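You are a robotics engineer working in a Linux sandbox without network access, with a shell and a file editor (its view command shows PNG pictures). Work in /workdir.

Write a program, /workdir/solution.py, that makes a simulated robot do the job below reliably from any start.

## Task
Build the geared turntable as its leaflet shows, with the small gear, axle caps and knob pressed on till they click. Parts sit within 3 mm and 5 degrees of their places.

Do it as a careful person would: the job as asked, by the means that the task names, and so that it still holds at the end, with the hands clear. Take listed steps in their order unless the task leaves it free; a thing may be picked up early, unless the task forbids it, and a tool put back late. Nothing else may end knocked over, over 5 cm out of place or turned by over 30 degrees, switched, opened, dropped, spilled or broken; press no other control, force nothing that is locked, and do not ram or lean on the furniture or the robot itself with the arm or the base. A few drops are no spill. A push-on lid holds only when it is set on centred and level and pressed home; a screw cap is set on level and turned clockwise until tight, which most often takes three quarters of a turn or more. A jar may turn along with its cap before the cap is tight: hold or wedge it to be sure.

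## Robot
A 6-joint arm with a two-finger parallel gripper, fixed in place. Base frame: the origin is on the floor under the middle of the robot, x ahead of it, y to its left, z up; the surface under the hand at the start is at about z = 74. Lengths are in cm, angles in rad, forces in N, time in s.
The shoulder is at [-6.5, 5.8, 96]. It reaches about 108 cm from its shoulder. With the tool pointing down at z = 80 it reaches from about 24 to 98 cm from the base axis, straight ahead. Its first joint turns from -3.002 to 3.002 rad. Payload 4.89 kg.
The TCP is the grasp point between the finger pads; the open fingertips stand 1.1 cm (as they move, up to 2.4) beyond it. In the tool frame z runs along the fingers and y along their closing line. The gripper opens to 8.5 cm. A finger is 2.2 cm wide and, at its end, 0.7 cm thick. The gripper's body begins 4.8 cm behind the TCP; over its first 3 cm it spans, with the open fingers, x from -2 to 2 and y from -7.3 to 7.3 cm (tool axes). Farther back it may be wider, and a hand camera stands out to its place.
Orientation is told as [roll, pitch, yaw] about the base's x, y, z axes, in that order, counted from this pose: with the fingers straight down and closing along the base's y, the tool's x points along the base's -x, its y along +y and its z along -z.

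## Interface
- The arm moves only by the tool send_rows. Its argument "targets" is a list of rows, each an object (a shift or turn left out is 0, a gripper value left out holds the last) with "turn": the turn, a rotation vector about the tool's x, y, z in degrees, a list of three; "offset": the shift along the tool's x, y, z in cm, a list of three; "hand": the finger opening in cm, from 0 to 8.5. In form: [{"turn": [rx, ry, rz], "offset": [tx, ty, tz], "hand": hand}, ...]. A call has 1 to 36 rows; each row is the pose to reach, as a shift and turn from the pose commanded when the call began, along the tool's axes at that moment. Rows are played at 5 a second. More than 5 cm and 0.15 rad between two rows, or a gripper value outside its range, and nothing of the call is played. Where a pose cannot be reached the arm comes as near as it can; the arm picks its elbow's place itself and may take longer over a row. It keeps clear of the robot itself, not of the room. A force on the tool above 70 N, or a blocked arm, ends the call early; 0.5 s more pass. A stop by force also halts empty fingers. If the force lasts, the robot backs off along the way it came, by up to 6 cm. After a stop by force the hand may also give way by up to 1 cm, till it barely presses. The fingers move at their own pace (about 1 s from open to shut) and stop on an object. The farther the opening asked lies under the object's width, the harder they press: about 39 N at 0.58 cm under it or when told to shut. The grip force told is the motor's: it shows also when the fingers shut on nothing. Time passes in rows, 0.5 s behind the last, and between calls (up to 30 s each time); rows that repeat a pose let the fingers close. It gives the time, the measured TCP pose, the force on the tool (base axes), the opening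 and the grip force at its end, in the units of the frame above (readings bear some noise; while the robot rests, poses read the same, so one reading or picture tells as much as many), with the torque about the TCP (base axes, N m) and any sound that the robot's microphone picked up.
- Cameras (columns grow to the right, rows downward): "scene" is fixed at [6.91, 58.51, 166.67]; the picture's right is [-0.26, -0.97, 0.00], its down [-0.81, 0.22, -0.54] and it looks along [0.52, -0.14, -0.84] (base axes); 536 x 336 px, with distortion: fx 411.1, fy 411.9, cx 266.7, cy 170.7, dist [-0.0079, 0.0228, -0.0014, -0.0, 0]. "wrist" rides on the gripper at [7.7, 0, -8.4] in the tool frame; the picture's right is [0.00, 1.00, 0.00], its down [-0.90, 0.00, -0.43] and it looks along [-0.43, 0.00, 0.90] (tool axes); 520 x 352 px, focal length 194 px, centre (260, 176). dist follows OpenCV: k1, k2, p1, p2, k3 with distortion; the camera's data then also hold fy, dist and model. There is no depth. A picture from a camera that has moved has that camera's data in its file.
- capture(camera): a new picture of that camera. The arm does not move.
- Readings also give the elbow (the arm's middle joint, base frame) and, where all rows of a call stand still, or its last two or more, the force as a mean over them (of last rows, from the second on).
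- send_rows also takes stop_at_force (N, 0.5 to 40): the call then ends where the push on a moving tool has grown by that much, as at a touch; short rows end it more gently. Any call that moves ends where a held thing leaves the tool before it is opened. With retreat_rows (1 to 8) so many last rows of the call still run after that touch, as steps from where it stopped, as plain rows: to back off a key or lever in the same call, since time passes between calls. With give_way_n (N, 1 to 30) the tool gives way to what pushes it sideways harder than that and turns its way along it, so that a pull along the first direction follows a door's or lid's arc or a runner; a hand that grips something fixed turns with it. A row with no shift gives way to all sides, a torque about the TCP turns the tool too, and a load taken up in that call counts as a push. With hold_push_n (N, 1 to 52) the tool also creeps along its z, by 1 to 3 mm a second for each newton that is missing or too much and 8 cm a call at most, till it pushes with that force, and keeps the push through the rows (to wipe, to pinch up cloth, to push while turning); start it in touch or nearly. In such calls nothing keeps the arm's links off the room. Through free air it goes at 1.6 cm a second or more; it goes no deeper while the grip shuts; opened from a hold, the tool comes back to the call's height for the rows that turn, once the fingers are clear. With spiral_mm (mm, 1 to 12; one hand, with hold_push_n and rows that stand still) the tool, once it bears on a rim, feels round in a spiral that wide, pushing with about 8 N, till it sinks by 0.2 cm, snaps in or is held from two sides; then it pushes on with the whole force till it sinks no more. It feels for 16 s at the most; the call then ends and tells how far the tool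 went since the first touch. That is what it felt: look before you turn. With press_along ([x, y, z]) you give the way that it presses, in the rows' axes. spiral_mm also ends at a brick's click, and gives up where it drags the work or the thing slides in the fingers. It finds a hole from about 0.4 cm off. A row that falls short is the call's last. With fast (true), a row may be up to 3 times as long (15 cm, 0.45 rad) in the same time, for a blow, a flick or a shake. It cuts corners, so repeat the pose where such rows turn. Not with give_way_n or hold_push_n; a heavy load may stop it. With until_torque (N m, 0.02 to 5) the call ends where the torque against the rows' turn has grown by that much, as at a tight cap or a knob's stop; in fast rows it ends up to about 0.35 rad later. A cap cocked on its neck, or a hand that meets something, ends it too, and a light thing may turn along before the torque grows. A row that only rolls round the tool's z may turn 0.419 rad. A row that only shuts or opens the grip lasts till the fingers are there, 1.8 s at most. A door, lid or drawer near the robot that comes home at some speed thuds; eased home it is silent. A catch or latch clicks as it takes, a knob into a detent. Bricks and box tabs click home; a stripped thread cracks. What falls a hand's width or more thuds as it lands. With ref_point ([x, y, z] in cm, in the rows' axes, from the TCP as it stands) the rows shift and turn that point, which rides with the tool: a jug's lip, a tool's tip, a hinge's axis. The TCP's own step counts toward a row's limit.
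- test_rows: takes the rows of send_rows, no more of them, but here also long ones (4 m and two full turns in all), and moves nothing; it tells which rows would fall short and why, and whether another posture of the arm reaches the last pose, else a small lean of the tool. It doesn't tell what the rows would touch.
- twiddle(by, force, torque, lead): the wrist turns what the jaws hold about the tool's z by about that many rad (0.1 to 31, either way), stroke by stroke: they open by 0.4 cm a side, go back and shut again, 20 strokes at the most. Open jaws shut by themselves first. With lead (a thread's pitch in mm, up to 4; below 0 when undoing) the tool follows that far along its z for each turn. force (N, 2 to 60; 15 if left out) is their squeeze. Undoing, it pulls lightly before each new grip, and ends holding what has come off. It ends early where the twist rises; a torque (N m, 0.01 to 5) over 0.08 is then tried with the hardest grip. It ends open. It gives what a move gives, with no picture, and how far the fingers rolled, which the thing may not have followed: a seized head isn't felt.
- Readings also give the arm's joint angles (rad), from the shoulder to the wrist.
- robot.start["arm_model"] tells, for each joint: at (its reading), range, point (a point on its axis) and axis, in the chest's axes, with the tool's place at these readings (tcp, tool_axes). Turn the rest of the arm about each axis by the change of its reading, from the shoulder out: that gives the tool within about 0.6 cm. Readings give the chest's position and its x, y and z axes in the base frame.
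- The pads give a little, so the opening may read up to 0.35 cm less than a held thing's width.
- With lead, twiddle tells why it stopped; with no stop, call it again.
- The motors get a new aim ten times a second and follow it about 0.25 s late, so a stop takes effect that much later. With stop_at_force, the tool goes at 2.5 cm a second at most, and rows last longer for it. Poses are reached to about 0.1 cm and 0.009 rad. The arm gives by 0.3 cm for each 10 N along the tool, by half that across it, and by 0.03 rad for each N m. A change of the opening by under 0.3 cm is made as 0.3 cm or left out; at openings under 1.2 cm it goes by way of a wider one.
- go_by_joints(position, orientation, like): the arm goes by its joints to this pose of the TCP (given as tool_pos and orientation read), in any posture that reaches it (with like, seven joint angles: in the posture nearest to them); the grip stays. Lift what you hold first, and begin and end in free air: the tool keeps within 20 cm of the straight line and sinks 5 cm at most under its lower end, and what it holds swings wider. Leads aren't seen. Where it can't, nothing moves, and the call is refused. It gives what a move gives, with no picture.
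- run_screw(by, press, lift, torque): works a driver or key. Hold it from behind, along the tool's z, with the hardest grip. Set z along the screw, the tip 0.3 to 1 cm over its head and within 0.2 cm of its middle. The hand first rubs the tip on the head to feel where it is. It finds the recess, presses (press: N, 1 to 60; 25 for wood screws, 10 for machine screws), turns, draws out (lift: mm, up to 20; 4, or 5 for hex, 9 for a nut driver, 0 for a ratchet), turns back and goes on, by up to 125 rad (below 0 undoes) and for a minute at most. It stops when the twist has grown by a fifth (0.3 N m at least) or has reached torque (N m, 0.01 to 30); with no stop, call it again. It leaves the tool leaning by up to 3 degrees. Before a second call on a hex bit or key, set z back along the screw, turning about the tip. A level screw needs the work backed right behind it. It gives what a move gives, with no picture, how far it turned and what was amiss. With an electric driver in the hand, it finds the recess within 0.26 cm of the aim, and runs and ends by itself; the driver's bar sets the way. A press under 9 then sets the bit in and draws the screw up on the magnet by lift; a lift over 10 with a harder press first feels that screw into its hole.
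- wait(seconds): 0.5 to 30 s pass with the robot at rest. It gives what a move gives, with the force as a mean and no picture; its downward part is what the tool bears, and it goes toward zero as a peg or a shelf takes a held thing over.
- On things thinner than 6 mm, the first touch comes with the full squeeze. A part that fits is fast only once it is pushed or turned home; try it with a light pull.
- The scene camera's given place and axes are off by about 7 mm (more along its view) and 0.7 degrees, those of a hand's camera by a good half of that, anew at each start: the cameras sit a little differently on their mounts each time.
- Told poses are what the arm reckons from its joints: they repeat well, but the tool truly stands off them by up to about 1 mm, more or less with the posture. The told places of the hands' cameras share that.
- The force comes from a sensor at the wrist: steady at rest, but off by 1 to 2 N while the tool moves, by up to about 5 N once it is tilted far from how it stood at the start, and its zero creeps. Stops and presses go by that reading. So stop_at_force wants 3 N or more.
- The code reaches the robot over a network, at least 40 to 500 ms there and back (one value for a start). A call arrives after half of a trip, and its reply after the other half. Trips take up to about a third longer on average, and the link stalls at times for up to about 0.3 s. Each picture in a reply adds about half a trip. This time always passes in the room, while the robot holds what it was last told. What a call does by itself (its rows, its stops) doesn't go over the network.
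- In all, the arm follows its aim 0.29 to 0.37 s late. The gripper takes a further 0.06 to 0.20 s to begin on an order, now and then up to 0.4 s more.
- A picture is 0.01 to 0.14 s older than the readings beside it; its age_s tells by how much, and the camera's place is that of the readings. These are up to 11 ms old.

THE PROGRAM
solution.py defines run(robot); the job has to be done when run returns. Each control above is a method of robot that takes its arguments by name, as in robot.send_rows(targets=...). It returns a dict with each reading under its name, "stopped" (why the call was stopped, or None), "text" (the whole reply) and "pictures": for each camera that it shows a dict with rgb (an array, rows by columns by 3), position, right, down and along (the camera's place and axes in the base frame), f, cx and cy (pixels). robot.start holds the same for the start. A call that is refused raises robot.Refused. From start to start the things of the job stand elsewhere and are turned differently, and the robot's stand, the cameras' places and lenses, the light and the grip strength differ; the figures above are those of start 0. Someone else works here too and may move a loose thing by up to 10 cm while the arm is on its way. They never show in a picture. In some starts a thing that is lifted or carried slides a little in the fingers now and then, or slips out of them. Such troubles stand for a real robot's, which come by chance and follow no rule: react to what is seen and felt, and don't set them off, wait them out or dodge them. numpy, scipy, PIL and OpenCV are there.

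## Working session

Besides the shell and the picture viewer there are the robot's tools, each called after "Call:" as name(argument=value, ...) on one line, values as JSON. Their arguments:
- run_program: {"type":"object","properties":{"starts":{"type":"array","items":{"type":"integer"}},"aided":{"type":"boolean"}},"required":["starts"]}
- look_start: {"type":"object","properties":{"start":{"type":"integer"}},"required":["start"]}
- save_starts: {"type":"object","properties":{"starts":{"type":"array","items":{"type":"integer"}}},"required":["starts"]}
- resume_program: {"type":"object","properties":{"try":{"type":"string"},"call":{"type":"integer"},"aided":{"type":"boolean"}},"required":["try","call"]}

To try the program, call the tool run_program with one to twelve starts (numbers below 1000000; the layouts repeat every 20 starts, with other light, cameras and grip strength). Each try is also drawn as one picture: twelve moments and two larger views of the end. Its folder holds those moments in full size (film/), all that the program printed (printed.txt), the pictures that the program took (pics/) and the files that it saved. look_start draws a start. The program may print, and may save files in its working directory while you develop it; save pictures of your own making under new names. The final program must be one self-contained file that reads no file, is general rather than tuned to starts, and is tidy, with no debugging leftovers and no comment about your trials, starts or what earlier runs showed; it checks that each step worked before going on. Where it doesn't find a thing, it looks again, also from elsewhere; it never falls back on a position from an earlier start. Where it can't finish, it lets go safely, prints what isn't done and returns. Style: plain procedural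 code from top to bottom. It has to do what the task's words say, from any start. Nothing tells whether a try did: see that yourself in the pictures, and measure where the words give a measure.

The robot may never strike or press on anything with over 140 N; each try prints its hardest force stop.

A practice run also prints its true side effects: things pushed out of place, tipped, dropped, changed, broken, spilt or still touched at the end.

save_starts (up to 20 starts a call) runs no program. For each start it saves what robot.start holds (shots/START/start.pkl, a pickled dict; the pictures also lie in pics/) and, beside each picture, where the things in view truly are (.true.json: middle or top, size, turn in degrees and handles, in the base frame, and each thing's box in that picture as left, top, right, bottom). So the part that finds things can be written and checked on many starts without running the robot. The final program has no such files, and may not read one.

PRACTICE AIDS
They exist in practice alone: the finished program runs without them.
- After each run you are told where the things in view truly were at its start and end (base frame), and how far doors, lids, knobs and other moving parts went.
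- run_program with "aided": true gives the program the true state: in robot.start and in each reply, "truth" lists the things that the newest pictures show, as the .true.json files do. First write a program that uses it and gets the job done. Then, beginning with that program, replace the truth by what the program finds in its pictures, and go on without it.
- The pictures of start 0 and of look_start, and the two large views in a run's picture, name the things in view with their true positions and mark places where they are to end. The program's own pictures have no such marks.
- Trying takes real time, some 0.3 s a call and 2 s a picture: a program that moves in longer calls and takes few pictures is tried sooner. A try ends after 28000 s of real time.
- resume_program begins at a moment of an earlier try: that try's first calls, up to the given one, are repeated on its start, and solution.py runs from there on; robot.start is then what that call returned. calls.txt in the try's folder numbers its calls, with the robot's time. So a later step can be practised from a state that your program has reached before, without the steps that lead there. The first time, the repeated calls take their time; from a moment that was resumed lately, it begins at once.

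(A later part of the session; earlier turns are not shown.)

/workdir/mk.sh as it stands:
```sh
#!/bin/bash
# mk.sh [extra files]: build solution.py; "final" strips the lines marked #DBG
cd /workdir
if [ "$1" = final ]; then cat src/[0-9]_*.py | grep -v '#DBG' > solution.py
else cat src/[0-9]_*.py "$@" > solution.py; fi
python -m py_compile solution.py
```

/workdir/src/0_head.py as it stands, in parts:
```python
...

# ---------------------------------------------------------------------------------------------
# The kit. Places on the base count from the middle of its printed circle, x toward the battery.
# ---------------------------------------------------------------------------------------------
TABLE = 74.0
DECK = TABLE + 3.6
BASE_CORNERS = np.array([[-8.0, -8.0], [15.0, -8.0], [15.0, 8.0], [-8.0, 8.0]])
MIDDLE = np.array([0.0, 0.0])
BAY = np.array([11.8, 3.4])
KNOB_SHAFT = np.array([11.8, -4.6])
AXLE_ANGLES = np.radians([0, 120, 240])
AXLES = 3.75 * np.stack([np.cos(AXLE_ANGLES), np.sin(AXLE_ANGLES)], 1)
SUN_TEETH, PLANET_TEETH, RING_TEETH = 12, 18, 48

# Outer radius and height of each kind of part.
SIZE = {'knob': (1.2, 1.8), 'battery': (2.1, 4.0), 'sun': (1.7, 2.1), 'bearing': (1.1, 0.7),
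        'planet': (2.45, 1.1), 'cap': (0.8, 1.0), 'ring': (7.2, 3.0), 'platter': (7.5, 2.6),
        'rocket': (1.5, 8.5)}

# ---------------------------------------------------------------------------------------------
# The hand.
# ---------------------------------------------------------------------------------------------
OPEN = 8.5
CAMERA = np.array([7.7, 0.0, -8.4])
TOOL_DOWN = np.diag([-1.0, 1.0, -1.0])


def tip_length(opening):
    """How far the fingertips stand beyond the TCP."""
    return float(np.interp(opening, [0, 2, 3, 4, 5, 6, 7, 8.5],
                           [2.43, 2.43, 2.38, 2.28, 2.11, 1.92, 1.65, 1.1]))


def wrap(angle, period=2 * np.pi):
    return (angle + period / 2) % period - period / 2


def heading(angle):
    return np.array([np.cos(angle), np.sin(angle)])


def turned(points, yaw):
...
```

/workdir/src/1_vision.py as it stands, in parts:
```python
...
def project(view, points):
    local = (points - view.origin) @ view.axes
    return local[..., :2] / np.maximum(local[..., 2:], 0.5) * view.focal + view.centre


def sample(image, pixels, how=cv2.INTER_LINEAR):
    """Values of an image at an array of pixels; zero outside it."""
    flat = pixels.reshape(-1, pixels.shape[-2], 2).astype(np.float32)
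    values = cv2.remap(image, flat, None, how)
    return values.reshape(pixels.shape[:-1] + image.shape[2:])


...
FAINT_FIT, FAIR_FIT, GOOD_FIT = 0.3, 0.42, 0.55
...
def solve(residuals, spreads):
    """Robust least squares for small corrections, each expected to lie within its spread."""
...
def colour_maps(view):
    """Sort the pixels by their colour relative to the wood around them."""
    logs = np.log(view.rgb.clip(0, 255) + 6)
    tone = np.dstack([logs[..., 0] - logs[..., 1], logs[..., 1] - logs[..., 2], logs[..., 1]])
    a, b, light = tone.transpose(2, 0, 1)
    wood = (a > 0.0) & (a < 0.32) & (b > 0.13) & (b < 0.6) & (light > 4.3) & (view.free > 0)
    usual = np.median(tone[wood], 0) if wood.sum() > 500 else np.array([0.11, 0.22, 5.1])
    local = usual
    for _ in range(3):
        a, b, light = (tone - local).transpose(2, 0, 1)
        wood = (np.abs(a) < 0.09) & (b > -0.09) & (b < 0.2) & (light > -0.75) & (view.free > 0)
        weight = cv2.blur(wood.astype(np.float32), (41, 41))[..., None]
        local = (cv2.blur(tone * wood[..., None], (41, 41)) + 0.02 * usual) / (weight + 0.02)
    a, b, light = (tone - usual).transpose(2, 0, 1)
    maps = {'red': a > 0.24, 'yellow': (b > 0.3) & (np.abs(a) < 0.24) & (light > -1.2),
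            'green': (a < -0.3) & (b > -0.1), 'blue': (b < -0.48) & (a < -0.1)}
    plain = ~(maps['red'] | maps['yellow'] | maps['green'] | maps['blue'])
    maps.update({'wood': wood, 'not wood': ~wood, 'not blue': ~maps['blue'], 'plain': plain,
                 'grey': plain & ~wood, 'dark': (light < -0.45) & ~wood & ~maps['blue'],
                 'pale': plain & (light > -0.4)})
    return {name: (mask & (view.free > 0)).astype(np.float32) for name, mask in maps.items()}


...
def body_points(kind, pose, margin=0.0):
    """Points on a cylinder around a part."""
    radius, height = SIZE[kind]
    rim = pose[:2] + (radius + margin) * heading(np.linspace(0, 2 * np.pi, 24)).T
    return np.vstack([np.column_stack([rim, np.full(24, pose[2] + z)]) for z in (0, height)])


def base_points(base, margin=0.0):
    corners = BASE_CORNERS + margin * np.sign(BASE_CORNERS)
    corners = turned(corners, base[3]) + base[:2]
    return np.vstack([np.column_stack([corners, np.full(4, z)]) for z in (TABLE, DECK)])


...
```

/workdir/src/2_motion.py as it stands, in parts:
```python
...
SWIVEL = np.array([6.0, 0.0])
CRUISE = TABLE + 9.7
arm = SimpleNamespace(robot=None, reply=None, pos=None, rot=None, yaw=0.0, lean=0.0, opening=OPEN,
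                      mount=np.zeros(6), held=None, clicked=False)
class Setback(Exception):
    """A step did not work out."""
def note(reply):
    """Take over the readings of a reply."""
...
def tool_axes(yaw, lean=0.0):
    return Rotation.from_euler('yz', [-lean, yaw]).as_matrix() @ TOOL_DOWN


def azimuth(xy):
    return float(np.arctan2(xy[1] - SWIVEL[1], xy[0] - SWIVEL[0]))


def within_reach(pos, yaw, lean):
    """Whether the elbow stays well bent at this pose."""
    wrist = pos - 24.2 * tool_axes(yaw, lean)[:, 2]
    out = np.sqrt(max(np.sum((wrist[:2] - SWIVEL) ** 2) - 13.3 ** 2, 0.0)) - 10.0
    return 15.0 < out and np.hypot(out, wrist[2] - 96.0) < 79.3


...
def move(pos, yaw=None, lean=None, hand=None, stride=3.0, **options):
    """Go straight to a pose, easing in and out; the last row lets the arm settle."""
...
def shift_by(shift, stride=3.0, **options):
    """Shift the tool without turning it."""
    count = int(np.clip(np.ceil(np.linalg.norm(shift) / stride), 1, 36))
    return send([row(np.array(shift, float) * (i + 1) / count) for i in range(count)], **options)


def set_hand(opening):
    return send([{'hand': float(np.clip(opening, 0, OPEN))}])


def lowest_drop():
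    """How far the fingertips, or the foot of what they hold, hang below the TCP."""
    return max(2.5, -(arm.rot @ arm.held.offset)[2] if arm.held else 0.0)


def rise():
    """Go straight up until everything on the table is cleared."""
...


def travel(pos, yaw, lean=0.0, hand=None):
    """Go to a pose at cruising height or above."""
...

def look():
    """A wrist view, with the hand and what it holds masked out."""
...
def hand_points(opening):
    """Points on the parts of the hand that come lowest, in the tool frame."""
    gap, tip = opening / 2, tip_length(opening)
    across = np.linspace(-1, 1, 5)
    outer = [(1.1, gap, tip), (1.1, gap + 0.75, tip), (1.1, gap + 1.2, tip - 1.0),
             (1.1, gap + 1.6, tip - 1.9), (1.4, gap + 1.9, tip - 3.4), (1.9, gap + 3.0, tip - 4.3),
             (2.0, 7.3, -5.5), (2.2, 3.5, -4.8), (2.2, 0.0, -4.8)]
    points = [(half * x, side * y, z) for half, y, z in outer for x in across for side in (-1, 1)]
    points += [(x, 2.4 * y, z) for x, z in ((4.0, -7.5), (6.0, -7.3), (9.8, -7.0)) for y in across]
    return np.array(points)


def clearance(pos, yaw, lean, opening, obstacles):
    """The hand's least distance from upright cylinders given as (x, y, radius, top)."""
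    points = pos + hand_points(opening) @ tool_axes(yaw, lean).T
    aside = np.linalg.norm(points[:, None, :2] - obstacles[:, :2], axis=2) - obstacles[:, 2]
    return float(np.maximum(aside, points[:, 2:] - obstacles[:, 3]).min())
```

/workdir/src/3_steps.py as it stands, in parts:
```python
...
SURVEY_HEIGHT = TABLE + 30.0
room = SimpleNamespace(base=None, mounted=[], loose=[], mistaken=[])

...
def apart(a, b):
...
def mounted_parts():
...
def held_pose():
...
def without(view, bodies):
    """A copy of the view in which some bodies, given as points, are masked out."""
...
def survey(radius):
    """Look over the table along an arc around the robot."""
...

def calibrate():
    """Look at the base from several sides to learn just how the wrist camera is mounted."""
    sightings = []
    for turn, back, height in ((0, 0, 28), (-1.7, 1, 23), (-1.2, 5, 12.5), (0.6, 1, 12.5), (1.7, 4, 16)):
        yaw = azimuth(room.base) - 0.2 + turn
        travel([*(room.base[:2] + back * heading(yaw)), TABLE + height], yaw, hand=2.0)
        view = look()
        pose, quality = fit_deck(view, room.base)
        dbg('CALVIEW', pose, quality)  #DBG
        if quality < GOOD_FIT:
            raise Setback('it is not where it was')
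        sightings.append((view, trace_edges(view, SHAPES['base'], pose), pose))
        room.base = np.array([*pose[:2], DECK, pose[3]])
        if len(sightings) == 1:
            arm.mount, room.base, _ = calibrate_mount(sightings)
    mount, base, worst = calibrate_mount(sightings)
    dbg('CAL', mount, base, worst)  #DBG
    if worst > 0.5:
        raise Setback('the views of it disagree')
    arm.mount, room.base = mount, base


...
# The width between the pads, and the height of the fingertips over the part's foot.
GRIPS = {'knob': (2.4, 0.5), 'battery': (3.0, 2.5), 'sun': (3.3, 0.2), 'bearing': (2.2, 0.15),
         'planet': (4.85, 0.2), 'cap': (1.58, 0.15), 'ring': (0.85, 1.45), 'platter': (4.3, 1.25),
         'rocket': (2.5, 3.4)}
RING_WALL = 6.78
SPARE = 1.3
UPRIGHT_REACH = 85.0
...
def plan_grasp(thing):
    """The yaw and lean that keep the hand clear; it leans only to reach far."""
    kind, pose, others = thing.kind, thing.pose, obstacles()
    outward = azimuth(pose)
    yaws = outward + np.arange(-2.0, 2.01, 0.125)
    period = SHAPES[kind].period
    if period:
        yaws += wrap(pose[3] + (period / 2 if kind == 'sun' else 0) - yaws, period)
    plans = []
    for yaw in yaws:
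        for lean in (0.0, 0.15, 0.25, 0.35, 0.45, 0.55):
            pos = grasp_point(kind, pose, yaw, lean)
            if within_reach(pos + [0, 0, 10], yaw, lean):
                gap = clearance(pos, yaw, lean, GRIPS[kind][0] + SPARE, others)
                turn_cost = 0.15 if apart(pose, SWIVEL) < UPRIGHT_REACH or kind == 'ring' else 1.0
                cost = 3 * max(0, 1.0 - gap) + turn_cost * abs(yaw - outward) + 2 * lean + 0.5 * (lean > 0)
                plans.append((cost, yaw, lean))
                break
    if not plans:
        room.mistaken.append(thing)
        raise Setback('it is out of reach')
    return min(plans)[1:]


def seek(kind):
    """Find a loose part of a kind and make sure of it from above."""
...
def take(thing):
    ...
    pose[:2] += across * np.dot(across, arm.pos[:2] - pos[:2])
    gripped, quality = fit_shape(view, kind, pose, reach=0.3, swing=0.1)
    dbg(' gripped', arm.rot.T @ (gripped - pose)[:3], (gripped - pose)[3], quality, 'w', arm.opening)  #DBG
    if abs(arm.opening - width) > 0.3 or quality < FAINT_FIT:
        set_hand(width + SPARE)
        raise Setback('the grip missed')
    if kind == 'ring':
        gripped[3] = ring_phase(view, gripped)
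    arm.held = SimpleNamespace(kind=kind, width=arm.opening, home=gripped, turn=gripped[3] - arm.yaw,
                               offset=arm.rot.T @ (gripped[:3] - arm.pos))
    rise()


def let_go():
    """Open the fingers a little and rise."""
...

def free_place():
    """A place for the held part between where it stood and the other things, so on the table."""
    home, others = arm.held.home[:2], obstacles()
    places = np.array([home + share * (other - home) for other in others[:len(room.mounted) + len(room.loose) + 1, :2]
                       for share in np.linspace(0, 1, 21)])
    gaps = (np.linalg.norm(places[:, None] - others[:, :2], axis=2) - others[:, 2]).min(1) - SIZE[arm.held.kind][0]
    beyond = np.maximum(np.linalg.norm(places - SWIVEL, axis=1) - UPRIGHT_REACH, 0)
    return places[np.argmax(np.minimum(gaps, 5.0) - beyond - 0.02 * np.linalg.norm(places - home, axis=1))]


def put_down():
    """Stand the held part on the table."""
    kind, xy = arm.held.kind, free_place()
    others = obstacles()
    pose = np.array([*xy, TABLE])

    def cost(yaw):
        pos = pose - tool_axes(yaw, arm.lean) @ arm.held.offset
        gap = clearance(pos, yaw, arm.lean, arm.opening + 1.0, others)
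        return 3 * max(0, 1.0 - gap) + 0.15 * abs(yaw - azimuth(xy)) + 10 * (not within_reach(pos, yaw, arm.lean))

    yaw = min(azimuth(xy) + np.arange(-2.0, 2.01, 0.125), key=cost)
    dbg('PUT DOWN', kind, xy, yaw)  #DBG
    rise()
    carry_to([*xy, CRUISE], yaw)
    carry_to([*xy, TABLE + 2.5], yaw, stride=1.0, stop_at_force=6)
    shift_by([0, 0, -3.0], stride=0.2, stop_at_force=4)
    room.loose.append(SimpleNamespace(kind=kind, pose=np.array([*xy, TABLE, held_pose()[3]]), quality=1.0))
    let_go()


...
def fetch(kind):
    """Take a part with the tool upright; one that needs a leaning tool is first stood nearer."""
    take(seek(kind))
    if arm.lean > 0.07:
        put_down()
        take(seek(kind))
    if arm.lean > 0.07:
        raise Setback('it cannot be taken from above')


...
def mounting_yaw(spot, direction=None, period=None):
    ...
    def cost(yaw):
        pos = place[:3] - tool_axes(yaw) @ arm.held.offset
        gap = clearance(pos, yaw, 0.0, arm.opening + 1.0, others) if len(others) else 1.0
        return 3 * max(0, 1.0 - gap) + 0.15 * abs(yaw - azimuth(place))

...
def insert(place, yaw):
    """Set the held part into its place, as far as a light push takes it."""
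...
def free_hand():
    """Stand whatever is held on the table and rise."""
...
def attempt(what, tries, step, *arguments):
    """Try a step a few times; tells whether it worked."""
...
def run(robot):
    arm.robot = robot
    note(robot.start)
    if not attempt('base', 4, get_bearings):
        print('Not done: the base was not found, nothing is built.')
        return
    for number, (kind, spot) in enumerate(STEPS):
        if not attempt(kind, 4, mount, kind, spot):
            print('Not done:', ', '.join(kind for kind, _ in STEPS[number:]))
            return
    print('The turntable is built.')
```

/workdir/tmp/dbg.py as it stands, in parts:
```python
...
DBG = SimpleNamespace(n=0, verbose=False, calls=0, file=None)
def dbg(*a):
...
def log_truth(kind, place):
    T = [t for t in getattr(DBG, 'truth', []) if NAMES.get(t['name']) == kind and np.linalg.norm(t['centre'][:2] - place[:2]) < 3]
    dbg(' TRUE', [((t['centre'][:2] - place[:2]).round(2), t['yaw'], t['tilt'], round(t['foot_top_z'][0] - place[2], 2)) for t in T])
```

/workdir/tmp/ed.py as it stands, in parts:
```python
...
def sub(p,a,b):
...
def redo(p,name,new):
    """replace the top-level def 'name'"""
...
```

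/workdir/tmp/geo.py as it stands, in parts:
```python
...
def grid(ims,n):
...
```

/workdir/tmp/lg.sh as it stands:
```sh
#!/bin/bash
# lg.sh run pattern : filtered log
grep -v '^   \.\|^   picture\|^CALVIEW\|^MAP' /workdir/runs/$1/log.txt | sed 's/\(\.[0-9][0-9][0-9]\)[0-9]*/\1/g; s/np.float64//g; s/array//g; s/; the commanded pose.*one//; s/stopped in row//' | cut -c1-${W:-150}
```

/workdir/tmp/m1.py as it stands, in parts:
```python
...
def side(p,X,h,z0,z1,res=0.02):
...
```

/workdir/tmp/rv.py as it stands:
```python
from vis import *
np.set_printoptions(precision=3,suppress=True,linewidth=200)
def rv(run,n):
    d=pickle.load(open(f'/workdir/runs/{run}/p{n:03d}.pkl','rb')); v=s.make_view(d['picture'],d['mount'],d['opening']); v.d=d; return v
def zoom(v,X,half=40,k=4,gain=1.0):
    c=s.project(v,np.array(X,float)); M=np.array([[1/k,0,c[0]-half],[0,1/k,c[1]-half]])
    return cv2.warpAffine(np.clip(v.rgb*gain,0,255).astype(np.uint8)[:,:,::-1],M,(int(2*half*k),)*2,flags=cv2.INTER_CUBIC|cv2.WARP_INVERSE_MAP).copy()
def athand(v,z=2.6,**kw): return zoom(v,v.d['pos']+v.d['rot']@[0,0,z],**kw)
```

```bash
cd /workdir && cp -r src tmp/src_v1
python - <<'E'
import sys; sys.path.insert(0,'tmp')
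from ed import *
sub(V,"""    maps.update({'wood': wood,""","""    maps.update({'crimson': maps['red'] & (b < -0.1), 'orange': maps['red'] & (b > -0.1)})
    maps.update({'wood': wood,""")
t=open(V).read().rstrip('\n')
t+='''


# ---------------------------------------------------------------------------------------------
# Strays: parts that have fallen and may lie anyhow.
# ---------------------------------------------------------------------------------------------
# The colour of a part, and its convex profile as (radius, height) pairs.
BODIES = {'knob': ('not wood', [(1.18, 0), (1.18, 1.8)]),
          'battery': ('green', [(2.12, 0), (2.12, 4.0)]),
          'sun': ('yellow', [(1.62, 0), (1.62, 1.2), (0.9, 2.1)]),
          'bearing': ('not wood', [(1.1, 0), (1.1, 0.7)]),
          'planet': ('orange', [(2.38, 0), (2.38, 1.1)]),
          'cap': ('crimson', [(0.78, 0), (0.78, 1.0)]),
          'ring': ('blue', [(7.2, 0), (7.2, 3.0)]),
          'platter': ('not wood', [(6.4, 0), (7.5, 0.6), (7.5, 1.1), (2.2, 2.6)]),
          'rocket': ('not wood', [(1.5, 0), (1.5, 0.9), (1.25, 5.5), (1.0, 6.8), (0.6, 7.9), (0.1, 8.5)])}
DIRECTIONS = heading(np.arange(32) * np.pi / 16)


def hull_points(kind):
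    """The corners of a part's convex hull, about its middle."""
    count = 4 if kind == 'battery' else 32
    rim = heading((np.arange(count) + 0.5) * 2 * np.pi / count).T
    return np.vstack([np.column_stack([radius * rim, np.full(count, z - SIZE[kind][1] / 2)])
                      for radius, z in BODIES[kind][1]])


def find_blobs(view, kind):
    """Patches of a part's colour that have about its size, each with its outline and middle."""
    mask = cv2.morphologyEx(colour_maps(view)[BODIES[kind][0]].astype(np.uint8), cv2.MORPH_CLOSE, np.ones((3, 3)))
    size, blobs = 2 * np.linalg.norm(hull_points(kind), axis=1).max(), []
    for contour in cv2.findContours(mask, cv2.RETR_EXTERNAL, cv2.CHAIN_APPROX_NONE)[0]:
        middle, radius = cv2.minEnclosingCircle(contour)
        ray = view.axes @ np.append((middle - view.centre) / view.focal, 1.0)
        depth = (TABLE + 1.5 - view.origin[2]) / min(ray[2], -1e-3)
        if 0.5 < 2 * radius * depth / view.focal[0] / size < 1.7 and depth < 1.8 * (view.origin[2] - TABLE):
            blobs.append(SimpleNamespace(pixels=contour[:, 0].astype(float), place=view.origin + depth * ray))
    return blobs


def fit_stray(kind, sightings):
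    """Fit a part's hull to its outlines in several views, given as (view, blob).

    Gives its middle, its rotation and the misfit in pixels.
    """
    hull, outlines = hull_points(kind), []
    for view, blob in sightings:
        reach = blob.pixels @ DIRECTIONS
        beyond = blob.pixels[reach.argmax(0)] + 2 * DIRECTIONS.T
        outlines.append((view, reach.max(0), sample(view.free, beyond[None], cv2.INTER_NEAREST)[0] > 0))

    def gaps(middle, rotation, bloom):
        points = middle + rotation.apply(hull)
        return np.concatenate([((project(view, points) @ DIRECTIONS).max(0) + bloom - reach)[shown]
                               for view, reach, shown in outlines])

    fits = []
    for tilt in np.radians([10, 50, 90, 130, 170]):
        for yaw in np.arange(6) * np.pi / 3:
            middle = np.mean([blob.place for _, blob in sightings], 0)
            rotation = Rotation.from_euler('yz', [tilt, yaw])
            for _ in range(2):
                x = solve(lambda x: gaps(middle + x[:3], Rotation.from_rotvec(x[3:6]) * rotation, x[6]),
                          [2.0] * 3 + [0.3] * 3 + [0.3])
                middle, rotation = middle + x[:3], Rotation.from_rotvec(x[3:6]) * rotation
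            fits.append((middle, rotation, np.minimum(np.abs(gaps(middle, rotation, x[6])), 3).mean()))
    return min(fits, key=lambda fit: fit[2])
'''
open(V,'w').write(t)

sub(M,"""13.3 ** 2, 0.0)) - 10.0""","""13.3 ** 2, 0.0)) - 10.0 * np.cos(lean)""")
redo(M,'lowest_drop','''
def lowest_drop():
    """How far the fingertips, or what they hold, hang below the TCP."""
    return max(2.5, arm.held.sag - (arm.rot @ arm.held.offset)[2] if arm.held else 0.0)
''')
sub(M,"""    return np.array(points)
""","""    points += [(radius * x, radius * y, z) for radius, z in ((3.8, -9.0), (4.5, -14.0), (6.0, -19.0), (6.0, -28.0))
               for x, y in heading(np.arange(8) * np.pi / 4).T]
    return np.array(points)
""")
sub(M,'"""Points on the parts of the hand that come lowest, in the tool frame."""','"""Points on the outside of the hand and wrist, in the tool frame."""')
redo(M,'clearance','''
def clearance(pos, yaw, lean, opening, obstacles):
    """The hand's least distance from upright cylinders (x, y, radius, top), 2 cm at most."""
    points = pos + hand_points(opening) @ tool_axes(yaw, lean).T
    obstacles = obstacles[obstacles[:, 3] > points[:, 2].min()]
    aside = np.linalg.norm(points[:, None, :2] - obstacles[:, :2], axis=2) - obstacles[:, 2]
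    return float(np.maximum(aside, points[:, 2:] - obstacles[:, 3]).min(initial=2.0))
''')

sub(S,"room = SimpleNamespace(base=None, mounted=[], loose=[], mistaken=[])","room = SimpleNamespace(base=None, mounted=[], loose=[], mistaken=[], ground=[])")
sub(S,"'battery': (3.0, 2.5)","'battery': (3.0, 1.9)")
sub(S,"'knob': (2.4, 0.5)","'knob': (2.4, 0.3)")
sub(S,"""width=arm.opening, home=gripped, turn=gripped[3] - arm.yaw,
                               offset=arm.rot.T @ (gripped[:3] - arm.pos))
""","""width=arm.opening, sag=0.0, turn=gripped[3] - arm.yaw,
                               offset=arm.rot.T @ (gripped[:3] - arm.pos))
    room.ground.append(gripped[:2])
""")
redo(S,'free_place','''
def free_place(lean):
    """The nearest place among the other things with room for the held part and the hand, and the yaw there."""
    ground, others = cv2.convexHull(np.array(room.ground, np.float32)), obstacles()
    radius = max(SIZE[arm.held.kind][0], arm.held.sag)
    best = (np.inf, None, None)
    for xy in np.dstack(np.meshgrid(np.arange(-30, 100, 3.0), np.arange(-90, 90, 3.0))).reshape(-1, 2):
        if cv2.pointPolygonTest(ground, xy.tolist(), False) < 0 or not 40 < apart(xy, SWIVEL) < UPRIGHT_REACH:
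            continue
        gap = (np.linalg.norm(others[:, :2] - xy, axis=1) - others[:, 2]).min() - radius
        place_cost = 0.02 * apart(xy, held_pose()) + 0.1 * max(0, 5.0 - gap) ** 2
        for turn in (0.0, 0.4, -0.4) if lean < -0.5 else (0.0, 0.5, -0.5, 1.0, -1.0, 1.5, -1.5):
            yaw = azimuth(xy) + turn
            pos = np.array([*xy, TABLE + min(arm.held.sag, 1.0)]) - tool_axes(yaw, lean) @ arm.held.offset
            cost = place_cost + 0.15 * abs(turn)
            if cost < best[0] and within_reach(pos + [0, 0, 10], yaw, lean):
                cost += 3 * (2.0 - clearance(pos, yaw, lean, arm.opening + 1.0, others))
                best = min(best, (cost, xy, yaw), key=lambda plan: plan[0])
    return best[1:]
''')
redo(S,'put_down','''
def put_down(lean):
    """Set the held part down on the table with the tool at this lean; gives the place."""
    xy, yaw = free_place(lean)
    kind, sag = arm.held.kind, arm.held.sag
    dbg('PUT DOWN', kind, xy, yaw, lean)  #DBG
    rise()
    carry_to([*xy, CRUISE + sag], yaw, max(lean, 0.0))
    if lean < 0:
        carry_to([*xy, CRUISE + sag], yaw, lean)
    carry_to([*xy, TABLE + sag + 2.0], yaw, lean, stride=1.0, stop_at_force=6)
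    if not arm.reply['stopped']:
        shift_by([0, 0, -sag - 2.5], stride=0.2, stop_at_force=4)
    if not sag:
        room.loose.append(SimpleNamespace(kind=kind, pose=np.array([*xy, TABLE, held_pose()[3]]), quality=1.0))
    let_go()
    return np.array([*xy, TABLE + 1.0])
''')
redo(S,'carry_to','''
def carry_to(point, yaw, lean=0.0, **options):
    """Bring the held part to a point."""
    return move(np.array(point) - tool_axes(yaw, lean) @ arm.held.offset, yaw, lean, **options)
''')
sub(S,"""    if arm.lean > 0.07:
        put_down()
""","""    if arm.lean > 0.07:
        put_down(arm.lean)
""")
sub(S,"""            put_down()
    except""","""            put_down(arm.lean)
    except""")
sub(S,"""    others = obstacles()
    others = others[others[:, 3] > place[2] + GRIPS[kind][1]]
""","""    others = obstacles()
""")
sub(S,"arm.opening + 1.0, others) if len(others) else 1.0","arm.opening + 1.0, others)")
sub(S,"""    calibrate()
    survey(50)
""","""    calibrate()
    survey(50)
    room.ground += [*base_points(room.base)[:, :2], *(thing.pose[:2] for thing in room.loose if thing.quality > 0.7)]
""")
sub(S,"""    note(robot.start)
""","""    note(robot.start)
    room.ground = [arm.pos[:2]]
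""")
sub(S,'''# ---------------------------------------------------------------------------------------------
# Mounting a part.''','''# ---------------------------------------------------------------------------------------------
# Standing up a part that has fallen.
# ---------------------------------------------------------------------------------------------
LEAN_RANGE = (-1.15, 0.5)


def stray_blobs(view, kind):
    """Patches of a part's colour that nothing known accounts for."""
    by_colour = BODIES[kind][0] != 'not wood'
    known = [(thing.kind, thing.pose) for thing in room.loose if thing.quality > FAIR_FIT]
    known += [part for part in mounted_parts() if part[0] == kind or not by_colour]
    view = without(view, [body_points(*part, 0.15) for part in known] + ([] if by_colour else [base_points(room.base, 0.3)]))
    return view, [blob for blob in find_blobs(view, kind) if apart(blob.place, room.base) < 70 and apart(blob.place, SWIVEL) < 99]


def inspect(kind, place):
    """Look at a stray from three sides; gives its middle and rotation, or None if it is none."""
    sightings = []
    for turn in (0.0, -1.5, 1.5):
        outward = azimuth(place)
        out = np.clip(apart(place, SWIVEL), 36.0, UPRIGHT_REACH - 2.0)
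        xy = SWIVEL + out * heading(outward) - 2.0 * heading(outward + turn)
        travel([*xy, CRUISE + 2.5 + 0.8 * SIZE[kind][0]], outward + turn, hand=6.0)
        view, blobs = stray_blobs(look(), kind)
        blobs = [blob for blob in blobs if apart(blob.place, place) < 5]
        if blobs:
            sightings.append((view, min(blobs, key=lambda blob: apart(blob.place, place))))
            place = sightings[0][1].place
        elif not sightings:
            return None
    if len(sightings) < 2:
        return None
    middle, rotation, error = fit_stray(kind, sightings)
    dbg('STRAY', kind, middle, rotation.as_matrix()[:, 2], error, len(sightings))  #DBG
    log_truth(kind, middle)  #DBG
    return (middle, rotation.as_matrix()) if error < 1.2 and TABLE - 0.3 < middle[2] < DECK + 6 else None


def plan_righting(kind, middle, axes):
    """How to grip a stray across its axis, and the lean at which to set it down.

    One that is upside down is first laid on its side.
    """
    width, top, others = GRIPS[kind][0], axes[:, 2], obstacles()
    floor = max(TABLE, middle[2] + (hull_points(kind) @ axes[2]).min())
    plans = []
    for yaw in azimuth(middle) - 0.2 + np.arange(-2.9, 2.91, 0.05):
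        across = np.append(heading(yaw + np.pi / 2), 0.0) @ axes
        askew = np.sort(np.abs(across[:2]))[0] + abs(across[2]) if kind == 'battery' else abs(across[2])
        tilt = (np.arctan2(-top[:2] @ heading(yaw), top[2]) + 0.6) % (2 * np.pi) - 0.6
        turn = tilt if tilt < 2.4 else tilt - np.pi / 2
        for lean in (0.0, 0.25, LEAN_RANGE[1]):
            tips = np.array([*middle[:2], max(middle[2] - 0.6, floor + 0.15 + 1.1 * np.sin(lean))])
            tips[:2] += RING_WALL * heading(yaw + np.pi / 2) * (kind == 'ring')
            pos = tips - tip_length(width) * tool_axes(yaw, lean)[:, 2]
            if askew < 0.4 and within_reach(pos + [0, 0, 10], yaw, lean):
                release = np.clip(lean - turn, *LEAN_RANGE)
                cost = (4 * askew + 2 * abs(lean - turn - release) + 0.3 * lean + 0.05 * abs(yaw - azimuth(middle))
                        + 3 * max(0, 0.6 - clearance(pos, yaw, lean, width + SPARE, others)))
                plans.append((cost, pos, yaw, lean, release))
    if not plans:
        raise Setback('it has fallen out of reach')
    return min(plans, key=lambda plan: plan[0])[1:]


def right(kind, middle, axes):
    """Grip a stray, turn it toward upright and set it down; gives the place and where its top then points."""
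    width = GRIPS[kind][0]
    pos, yaw, lean, release = plan_righting(kind, middle, axes)
    dbg('RIGHT', kind, pos, yaw, lean, release, clearance(pos, yaw, lean, width + SPARE, obstacles()))  #DBG
    sag = np.linalg.norm(hull_points(kind), axis=1).max()
    travel([*pos[:2], max(CRUISE + 2.5, pos[2] + 5.0)], yaw, hand=width + SPARE)
    move(arm.pos, yaw, lean)
    move(pos + [0, 0, 3.5], yaw, lean, stride=1.0, stop_at_force=6)
    if not arm.reply['stopped']:
        shift_by(pos - arm.pos, stride=0.3, stop_at_force=4)
    if arm.reply['stopped']:
        shift_by([0, 0, 0.25])
    set_hand(0)
    dbg(' gripped stray', arm.pos - pos, arm.opening)  #DBG
    if not 0.5 * width < arm.opening < width + 1.0:
        let_go()
        raise Setback('the grip missed')
    arm.held = SimpleNamespace(kind=kind, width=arm.opening, sag=sag, turn=0.0, offset=arm.rot.T @ (middle - arm.pos))
    top = arm.rot.T @ axes[:, 2]
    place = put_down(release)
    top = arm.rot @ top
    move(arm.pos, arm.yaw, 0.0)
    return place, top


# ---------------------------------------------------------------------------------------------
# Mounting a part.''')
sub('tmp/dbg.py',"round(t['foot_top_z'][0] - place[2], 2))","round(t['foot_top_z'][0] - place[2], 2), t['centre'][2])")
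E
cat > tmp/exp5.py <<'E'


def run(robot):
    """Turn parts over on purpose, to see their undersides and to practise standing them up."""
    arm.robot = robot
    note(robot.start)
    room.ground = [arm.pos[:2]]
    attempt('base', 4, get_bearings)
    for kind in ('cap', 'battery', 'knob', 'planet', 'sun', 'rocket'):
        try:
            thing = seek(kind)
            place, top = thing.pose[:3] + [0, 0, 1], np.array([0, 0, -1.0])
            for n in range(2 if kind != 'rocket' else 1):
                found = inspect(kind, place)
                if not found:
                    dbg('NOT FOUND', kind); break
                middle, axes = found
                if axes[:, 2] @ top < 0:
                    axes = axes * [1, -1, -1]
                place, top = right(kind, middle, axes)
            found = inspect(kind, place)
            if found:
                middle, axes = found
                travel([*middle[:2], middle[2] + SIZE[kind][1] / 2 + 3.4], azimuth(middle), hand=GRIPS[kind][0] + SPARE)
                look(); dbg('UNDERSIDE', kind, DBG.n, middle)
                room.loose.append(SimpleNamespace(kind=kind, pose=np.r_[middle[:2], TABLE, 0], quality=0.5))
                room.loose[-1].kind = 'battery'
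        except (Setback, robot.Refused) as e:
            dbg('SETBACK', kind, e); free_hand()
E
./mk.sh tmp/dbg.py tmp/exp5.py
```

```text
(no output)
```

Call:
run_program(starts=[8], aided=true)

```text
start 8: the program ran to its end; ended at 677 s after 273 calls; force stops 0; side effects: none; picture: runs/017_start8/film.png
truly, at the start (base frame, cm): turntable base middle [64.5, 25.0, 76.8], turned -44.0 degrees; battery middle [78.9, 15.9, 76.0], turned 4.0 degrees; axle bearing middle [43.4, 46.9, 74.3], turned 8.0 degrees; planet gear middle [68.2, 43.9, 74.5], turned 81.0 degrees; axle bearing middle [57.4, 69.7, 74.3], turned 120.0 degrees; planet gear middle [30.4, 58.8, 74.5], turned -99.0 degrees; axle bearing middle [42.2, 15.6, 74.3], turned -53.0 degrees; planet gear middle [48.8, 43.0, 74.5], turned -141.0 degrees; ring gear middle [97.6, 12.5, 75.5], turned -2.0 degrees; platter middle [84.5, 29.4, 75.3], turned -45.0 degrees; model rocket middle [73.9, 5.8, 78.2], turned 171.0 degrees; axle cap middle [45.7, 51.7, 74.5], turned -33.0 degrees; axle cap middle [47.1, 17.0, 74.5], turned 99.0 degrees; axle cap middle [33.3, 24.0, 74.5], turned 73.0 degrees; small gear middle [37.6, 38.4, 75.0], turned -30.0 degrees; speed knob middle [54.7, 9.7, 74.9], turned 160.0 degrees
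truly, at the end (base frame, cm):
```

```bash
cd /workdir && tmp/lg.sh 017_start8
```

```text
CAL [-0.672  0.023  0.28   0.007  0.002 -0.   ] [61.896 27.405 77.6    5.517] 0.186
SEEK cap [46.858 17.047 74.     0.   ] [47.055 17.006 74.     0.   ] True 0.895
STRAY cap [47.039 16.975 74.812] [ 0.118 -0.382  0.917] 0.513 3
 TRUE [(([0.06, 0.03]), 99.0, 0, (-0.81), 74.5)]
RIGHT cap [47.039 16.975 76.642] -1.257 0.0 -1.15 1.352
 gripped stray [-0.029 -0.005 -0.012] 1.55
PUT DOWN cap [39. 24.] 1.028 -1.15
STRAY cap [38.884 23.808 74.9  ] [-0.404 -0.912 -0.063] 0.658 3
 TRUE [(([0.02, 0.09]), 165.0, 86, (-1.2), 74.8)]
RIGHT cap [38.437 22.733 76.901] 1.176 0.5 -1.134 1.509
 gripped stray [-0.057  0.007 -0.051] 1.49
PUT DOWN cap [39. 24.] 1.028 -1.134
STRAY cap [38.87  23.918 74.846] [ 0.209 -0.334  0.919] 0.629 3
 TRUE [(([0.03, 0.08]), 81.0, 180, (-0.85), 74.5)]
UNDERSIDE cap 21 [38.87  23.918 74.846]
SEEK battery [78.641 16.003 74.     0.075] [78.826 15.893 74.     0.069] True 0.837
STRAY battery [78.815 15.898 76.12 ] [-0.042  0.038  0.998] 0.676 3
 TRUE [(([0.08, 0.  ]), 4.0, 0, (-2.12), 76.0)]
RIGHT battery [78.865 14.758 77.609] 1.614 0.5 -1.031 1.496
 gripped stray [ 0.075  0.042 -0.019] 3.01
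PUT DOWN battery [42. 33.] 0.741 -1.031
STRAY battery [41.917 32.833 75.53 ] [-0.744 -0.668 -0.013] 0.410 3
 TRUE [(([0.08, 0.07]), -48.0, 90, (-1.53), 75.5)]
RIGHT battery [41.075 32.063 77.018] 0.740 0.5 -1.083 1.728
 gripped stray [-0.015 -0.013  0.002] 3.01
PUT DOWN battery [42. 33.] 0.741 -1.083
SETBACK battery it slipped out of the fingers
SEEK knob [54.671  9.792 74.     0.   ] [54.611  9.756 74.     0.   ] True 1.0
STRAY knob [54.597  9.781 74.887] [ 0.016 -0.002  1.   ] 0.133 3
 TRUE [(([ 0.1 , -0.08]), 160.0, 0, (-0.89), 74.9)]
RIGHT knob [53.448  9.898 76.792] -0.101 0.5 -1.054 2.0
 gripped stray [ 0.072 -0.008  0.008] 2.36
PUT DOWN knob [45. 36.] 1.145 -1.054
STRAY knob [45.022 35.902 75.138] [ 0.401  0.916 -0.003] 0.527 3
 TRUE [(([0.08, 0.1 ]), 156.0, 90, (-1.34), 75.2)]
RIGHT knob [44.775 35.36  76.873] 1.143 0.25 -1.15 1.118
 gripped stray [-0.055  0.03  -0.033] 2.36
PUT DOWN knob [54. 39.] 1.082 -1.15
STRAY knob [53.974 39.16  74.926] [ 0.002 -0.02   1.   ] 0.152 3
 TRUE []
UNDERSIDE knob 40 [53.974 39.16  74.926]
SEEK planet [67.877 43.912 74.     0.187] [68.128 43.805 74.     0.194] True 0.751
STRAY planet [68.119 43.851 74.483] [-0.093  0.036 -0.995] 0.305 3
 TRUE []
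RIGHT planet [67.17  44.236 76.551] -0.385 0.5 -0.971 1.131
 gripped stray [-0.     0.024  0.019] 4.87
PUT DOWN planet [45. 15.] -0.032 -0.971
STRAY planet [45.114 14.603 76.47 ] [ 0.998 -0.056  0.003] 0.260 3
 TRUE []
RIGHT planet [44.091 14.647 77.744] -0.042 0.5 -1.073 1.967
 gripped stray [ 0.029 -0.087  0.016] 4.84
PUT DOWN planet [45. 15.] -0.032 -1.073
STRAY planet [44.965 14.957 74.787] [ 0.231 -0.17   0.958] 0.457 3
 TRUE []
UNDERSIDE planet 51 [44.965 14.957 74.787]
SEEK sun [37.427 38.258 74.     0.015] [37.471 38.355 74.     0.01 ] True 0.777
STRAY sun [37.349 38.443 75.067] [-0.183  0.155  0.971] 0.335 3
 TRUE []
RIGHT sun [37.792 38.067 76.744] 2.436 0.25 -1.078 2.0
 gripped stray [-0.052  0.003  0.046] 3.35
PUT DOWN sun [36. 33.] 0.832 -1.078
STRAY sun [37.867 34.971 75.063] [-0.002 -0.115 -0.993] 0.368 3
 TRUE []
RIGHT sun [37.844 34.39  76.739] 1.531 0.25 -1.15 2.0
 gripped stray [-0.014  0.01  -0.019] 3.35
PUT DOWN sun [36. 33.] 0.832 -1.15
STRAY sun [36.049 33.552 75.679] [-0.652 -0.758 -0.014] 0.346 3
 TRUE []
UNDERSIDE sun 62 [36.049 33.552 75.679]
SEEK rocket [73.864  5.72  74.     0.   ] [73.811  5.788 74.     0.   ] True 0.951
NOT FOUND rocket
```

```bash
cd /workdir; grep -B9 -A6 'SETBACK battery' runs/017_start8/log.txt | sed 's/; the commanded.*//' | cut -c1-200; cd tmp; cat > t_p.py <<'E'
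from rv import *
ims=[]
for n,X in ((21,[38.9,23.9,75]),(40,[54,39.2,75.5]),(51,[45,15,75]),(62,[36,33.5,75.5]),(31,[42,33,75.5]),(32,[42,33,75.5]),(59,[37.9,35,75.5]),(64,[73.8,5.8,78])):
    v=rv('017_start8',n); ims.append(zoom(v,X,half=55,k=3)); print(n,len(v.d['truth']))
print([(n,len(rv('017_start8',n).d['truth'])) for n in range(28,45)])
cv2.imwrite('a.png',grid(ims,4))
E
python t_p.py
```

```text
RIGHT battery [41.075 32.063 77.018] 0.7405678506646751 0.5 -1.0836283646077352 1.7288942205978215
   . 257.7 [41.05, 32.12, 86.14] [0.0, -0.003, 0.745] F [0.0, 0.1, 0.1] T [-0.03, 0.0, -0.01] w 4.28 0.0 
   . 259.9 [41.14, 32.08, 86.17] [-0.005, -0.499, 0.738] F [0.1, 0.8, 0.2] T [-0.1, 0.0, -0.03] w 4.28 0.0 
   . 263.2 [41.05, 32.11, 80.51] [0.005, -0.501, 0.742] F [0.3, 0.9, 0.4] T [-0.13, 0.05, 0.0] w 4.28 0.1 
   . 266.4 [41.07, 32.05, 77.02] [0.005, -0.503, 0.742] F [0.1, 0.7, 0.1] T [-0.08, -0.02, 0.0] w 4.28 0.0 
   . 268.0 [41.06, 32.05, 77.02] [0.005, -0.501, 0.742] F [0.3, 0.6, 0.2] T [-0.09, 0.01, 0.01] w 3.01 38.6 {'mean force': [0.14, 0.74, 0.31]}
 gripped stray [-0.015 -0.013  0.002] 3.01
PUT DOWN battery [42. 33.] 0.7419472680059175 -1.0836283646077352
   . 269.8 [41.06, 32.04, 86.98] [0.005, -0.501, 0.742] F [0.0, 0.3, -0.2] T [-0.03, -0.01, 0.02] w 0.0 30.8 {'stopped': 'stopped in row 5: the held thing left the tool
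SETBACK battery it slipped out of the fingers
   . 271.0 [41.07, 32.04, 89.7] [0.005, -0.503, 0.742] F [-0.1, 0.3, -0.2] T [-0.01, -0.04, -0.01] w 0.0 30.9 
   picture 29 call 111
MAP batt(42,32) batt(39,24) bear(43,47) bear(42,16) bear(71,59) bear(57,70) bear(85,46) bear(1,38) cap(45,52) cap(33,24) knob(55,10) knob(37,-5) knob(14,74) plan(49,43) plan(68,44) plan(30,59) plat(84
   . 274.6 [56.57, 10.12, 88.47] [-0.006, 0.002, 0.201] F [-0.1, 0.1, -0.1] T [-0.01, -0.01, -0.01] w 3.69 0.1 
   picture 30 call 113
MAP batt(42,32) batt(39,24) bear(42,16) bear(43,47) bear(71,59) bear(57,70) bear(85,46) bear(1,38) cap(45,52) cap(33,24) knob(55,10) knob(37,-5) knob(14,74) plan(49,43) plan(68,44) plan(30,59) plat(84
21 16
40 0
51 0
62 0
31 16
32 16
59 0
64 0
[(28, 16), (29, 16), (30, 16), (31, 16), (32, 16), (33, 16), (34, 16), (35, 16), (36, 16), (37, 0), (38, 0), (39, 0), (40, 0), (41, 0), (42, 0), (43, 0), (44, 0)]
```

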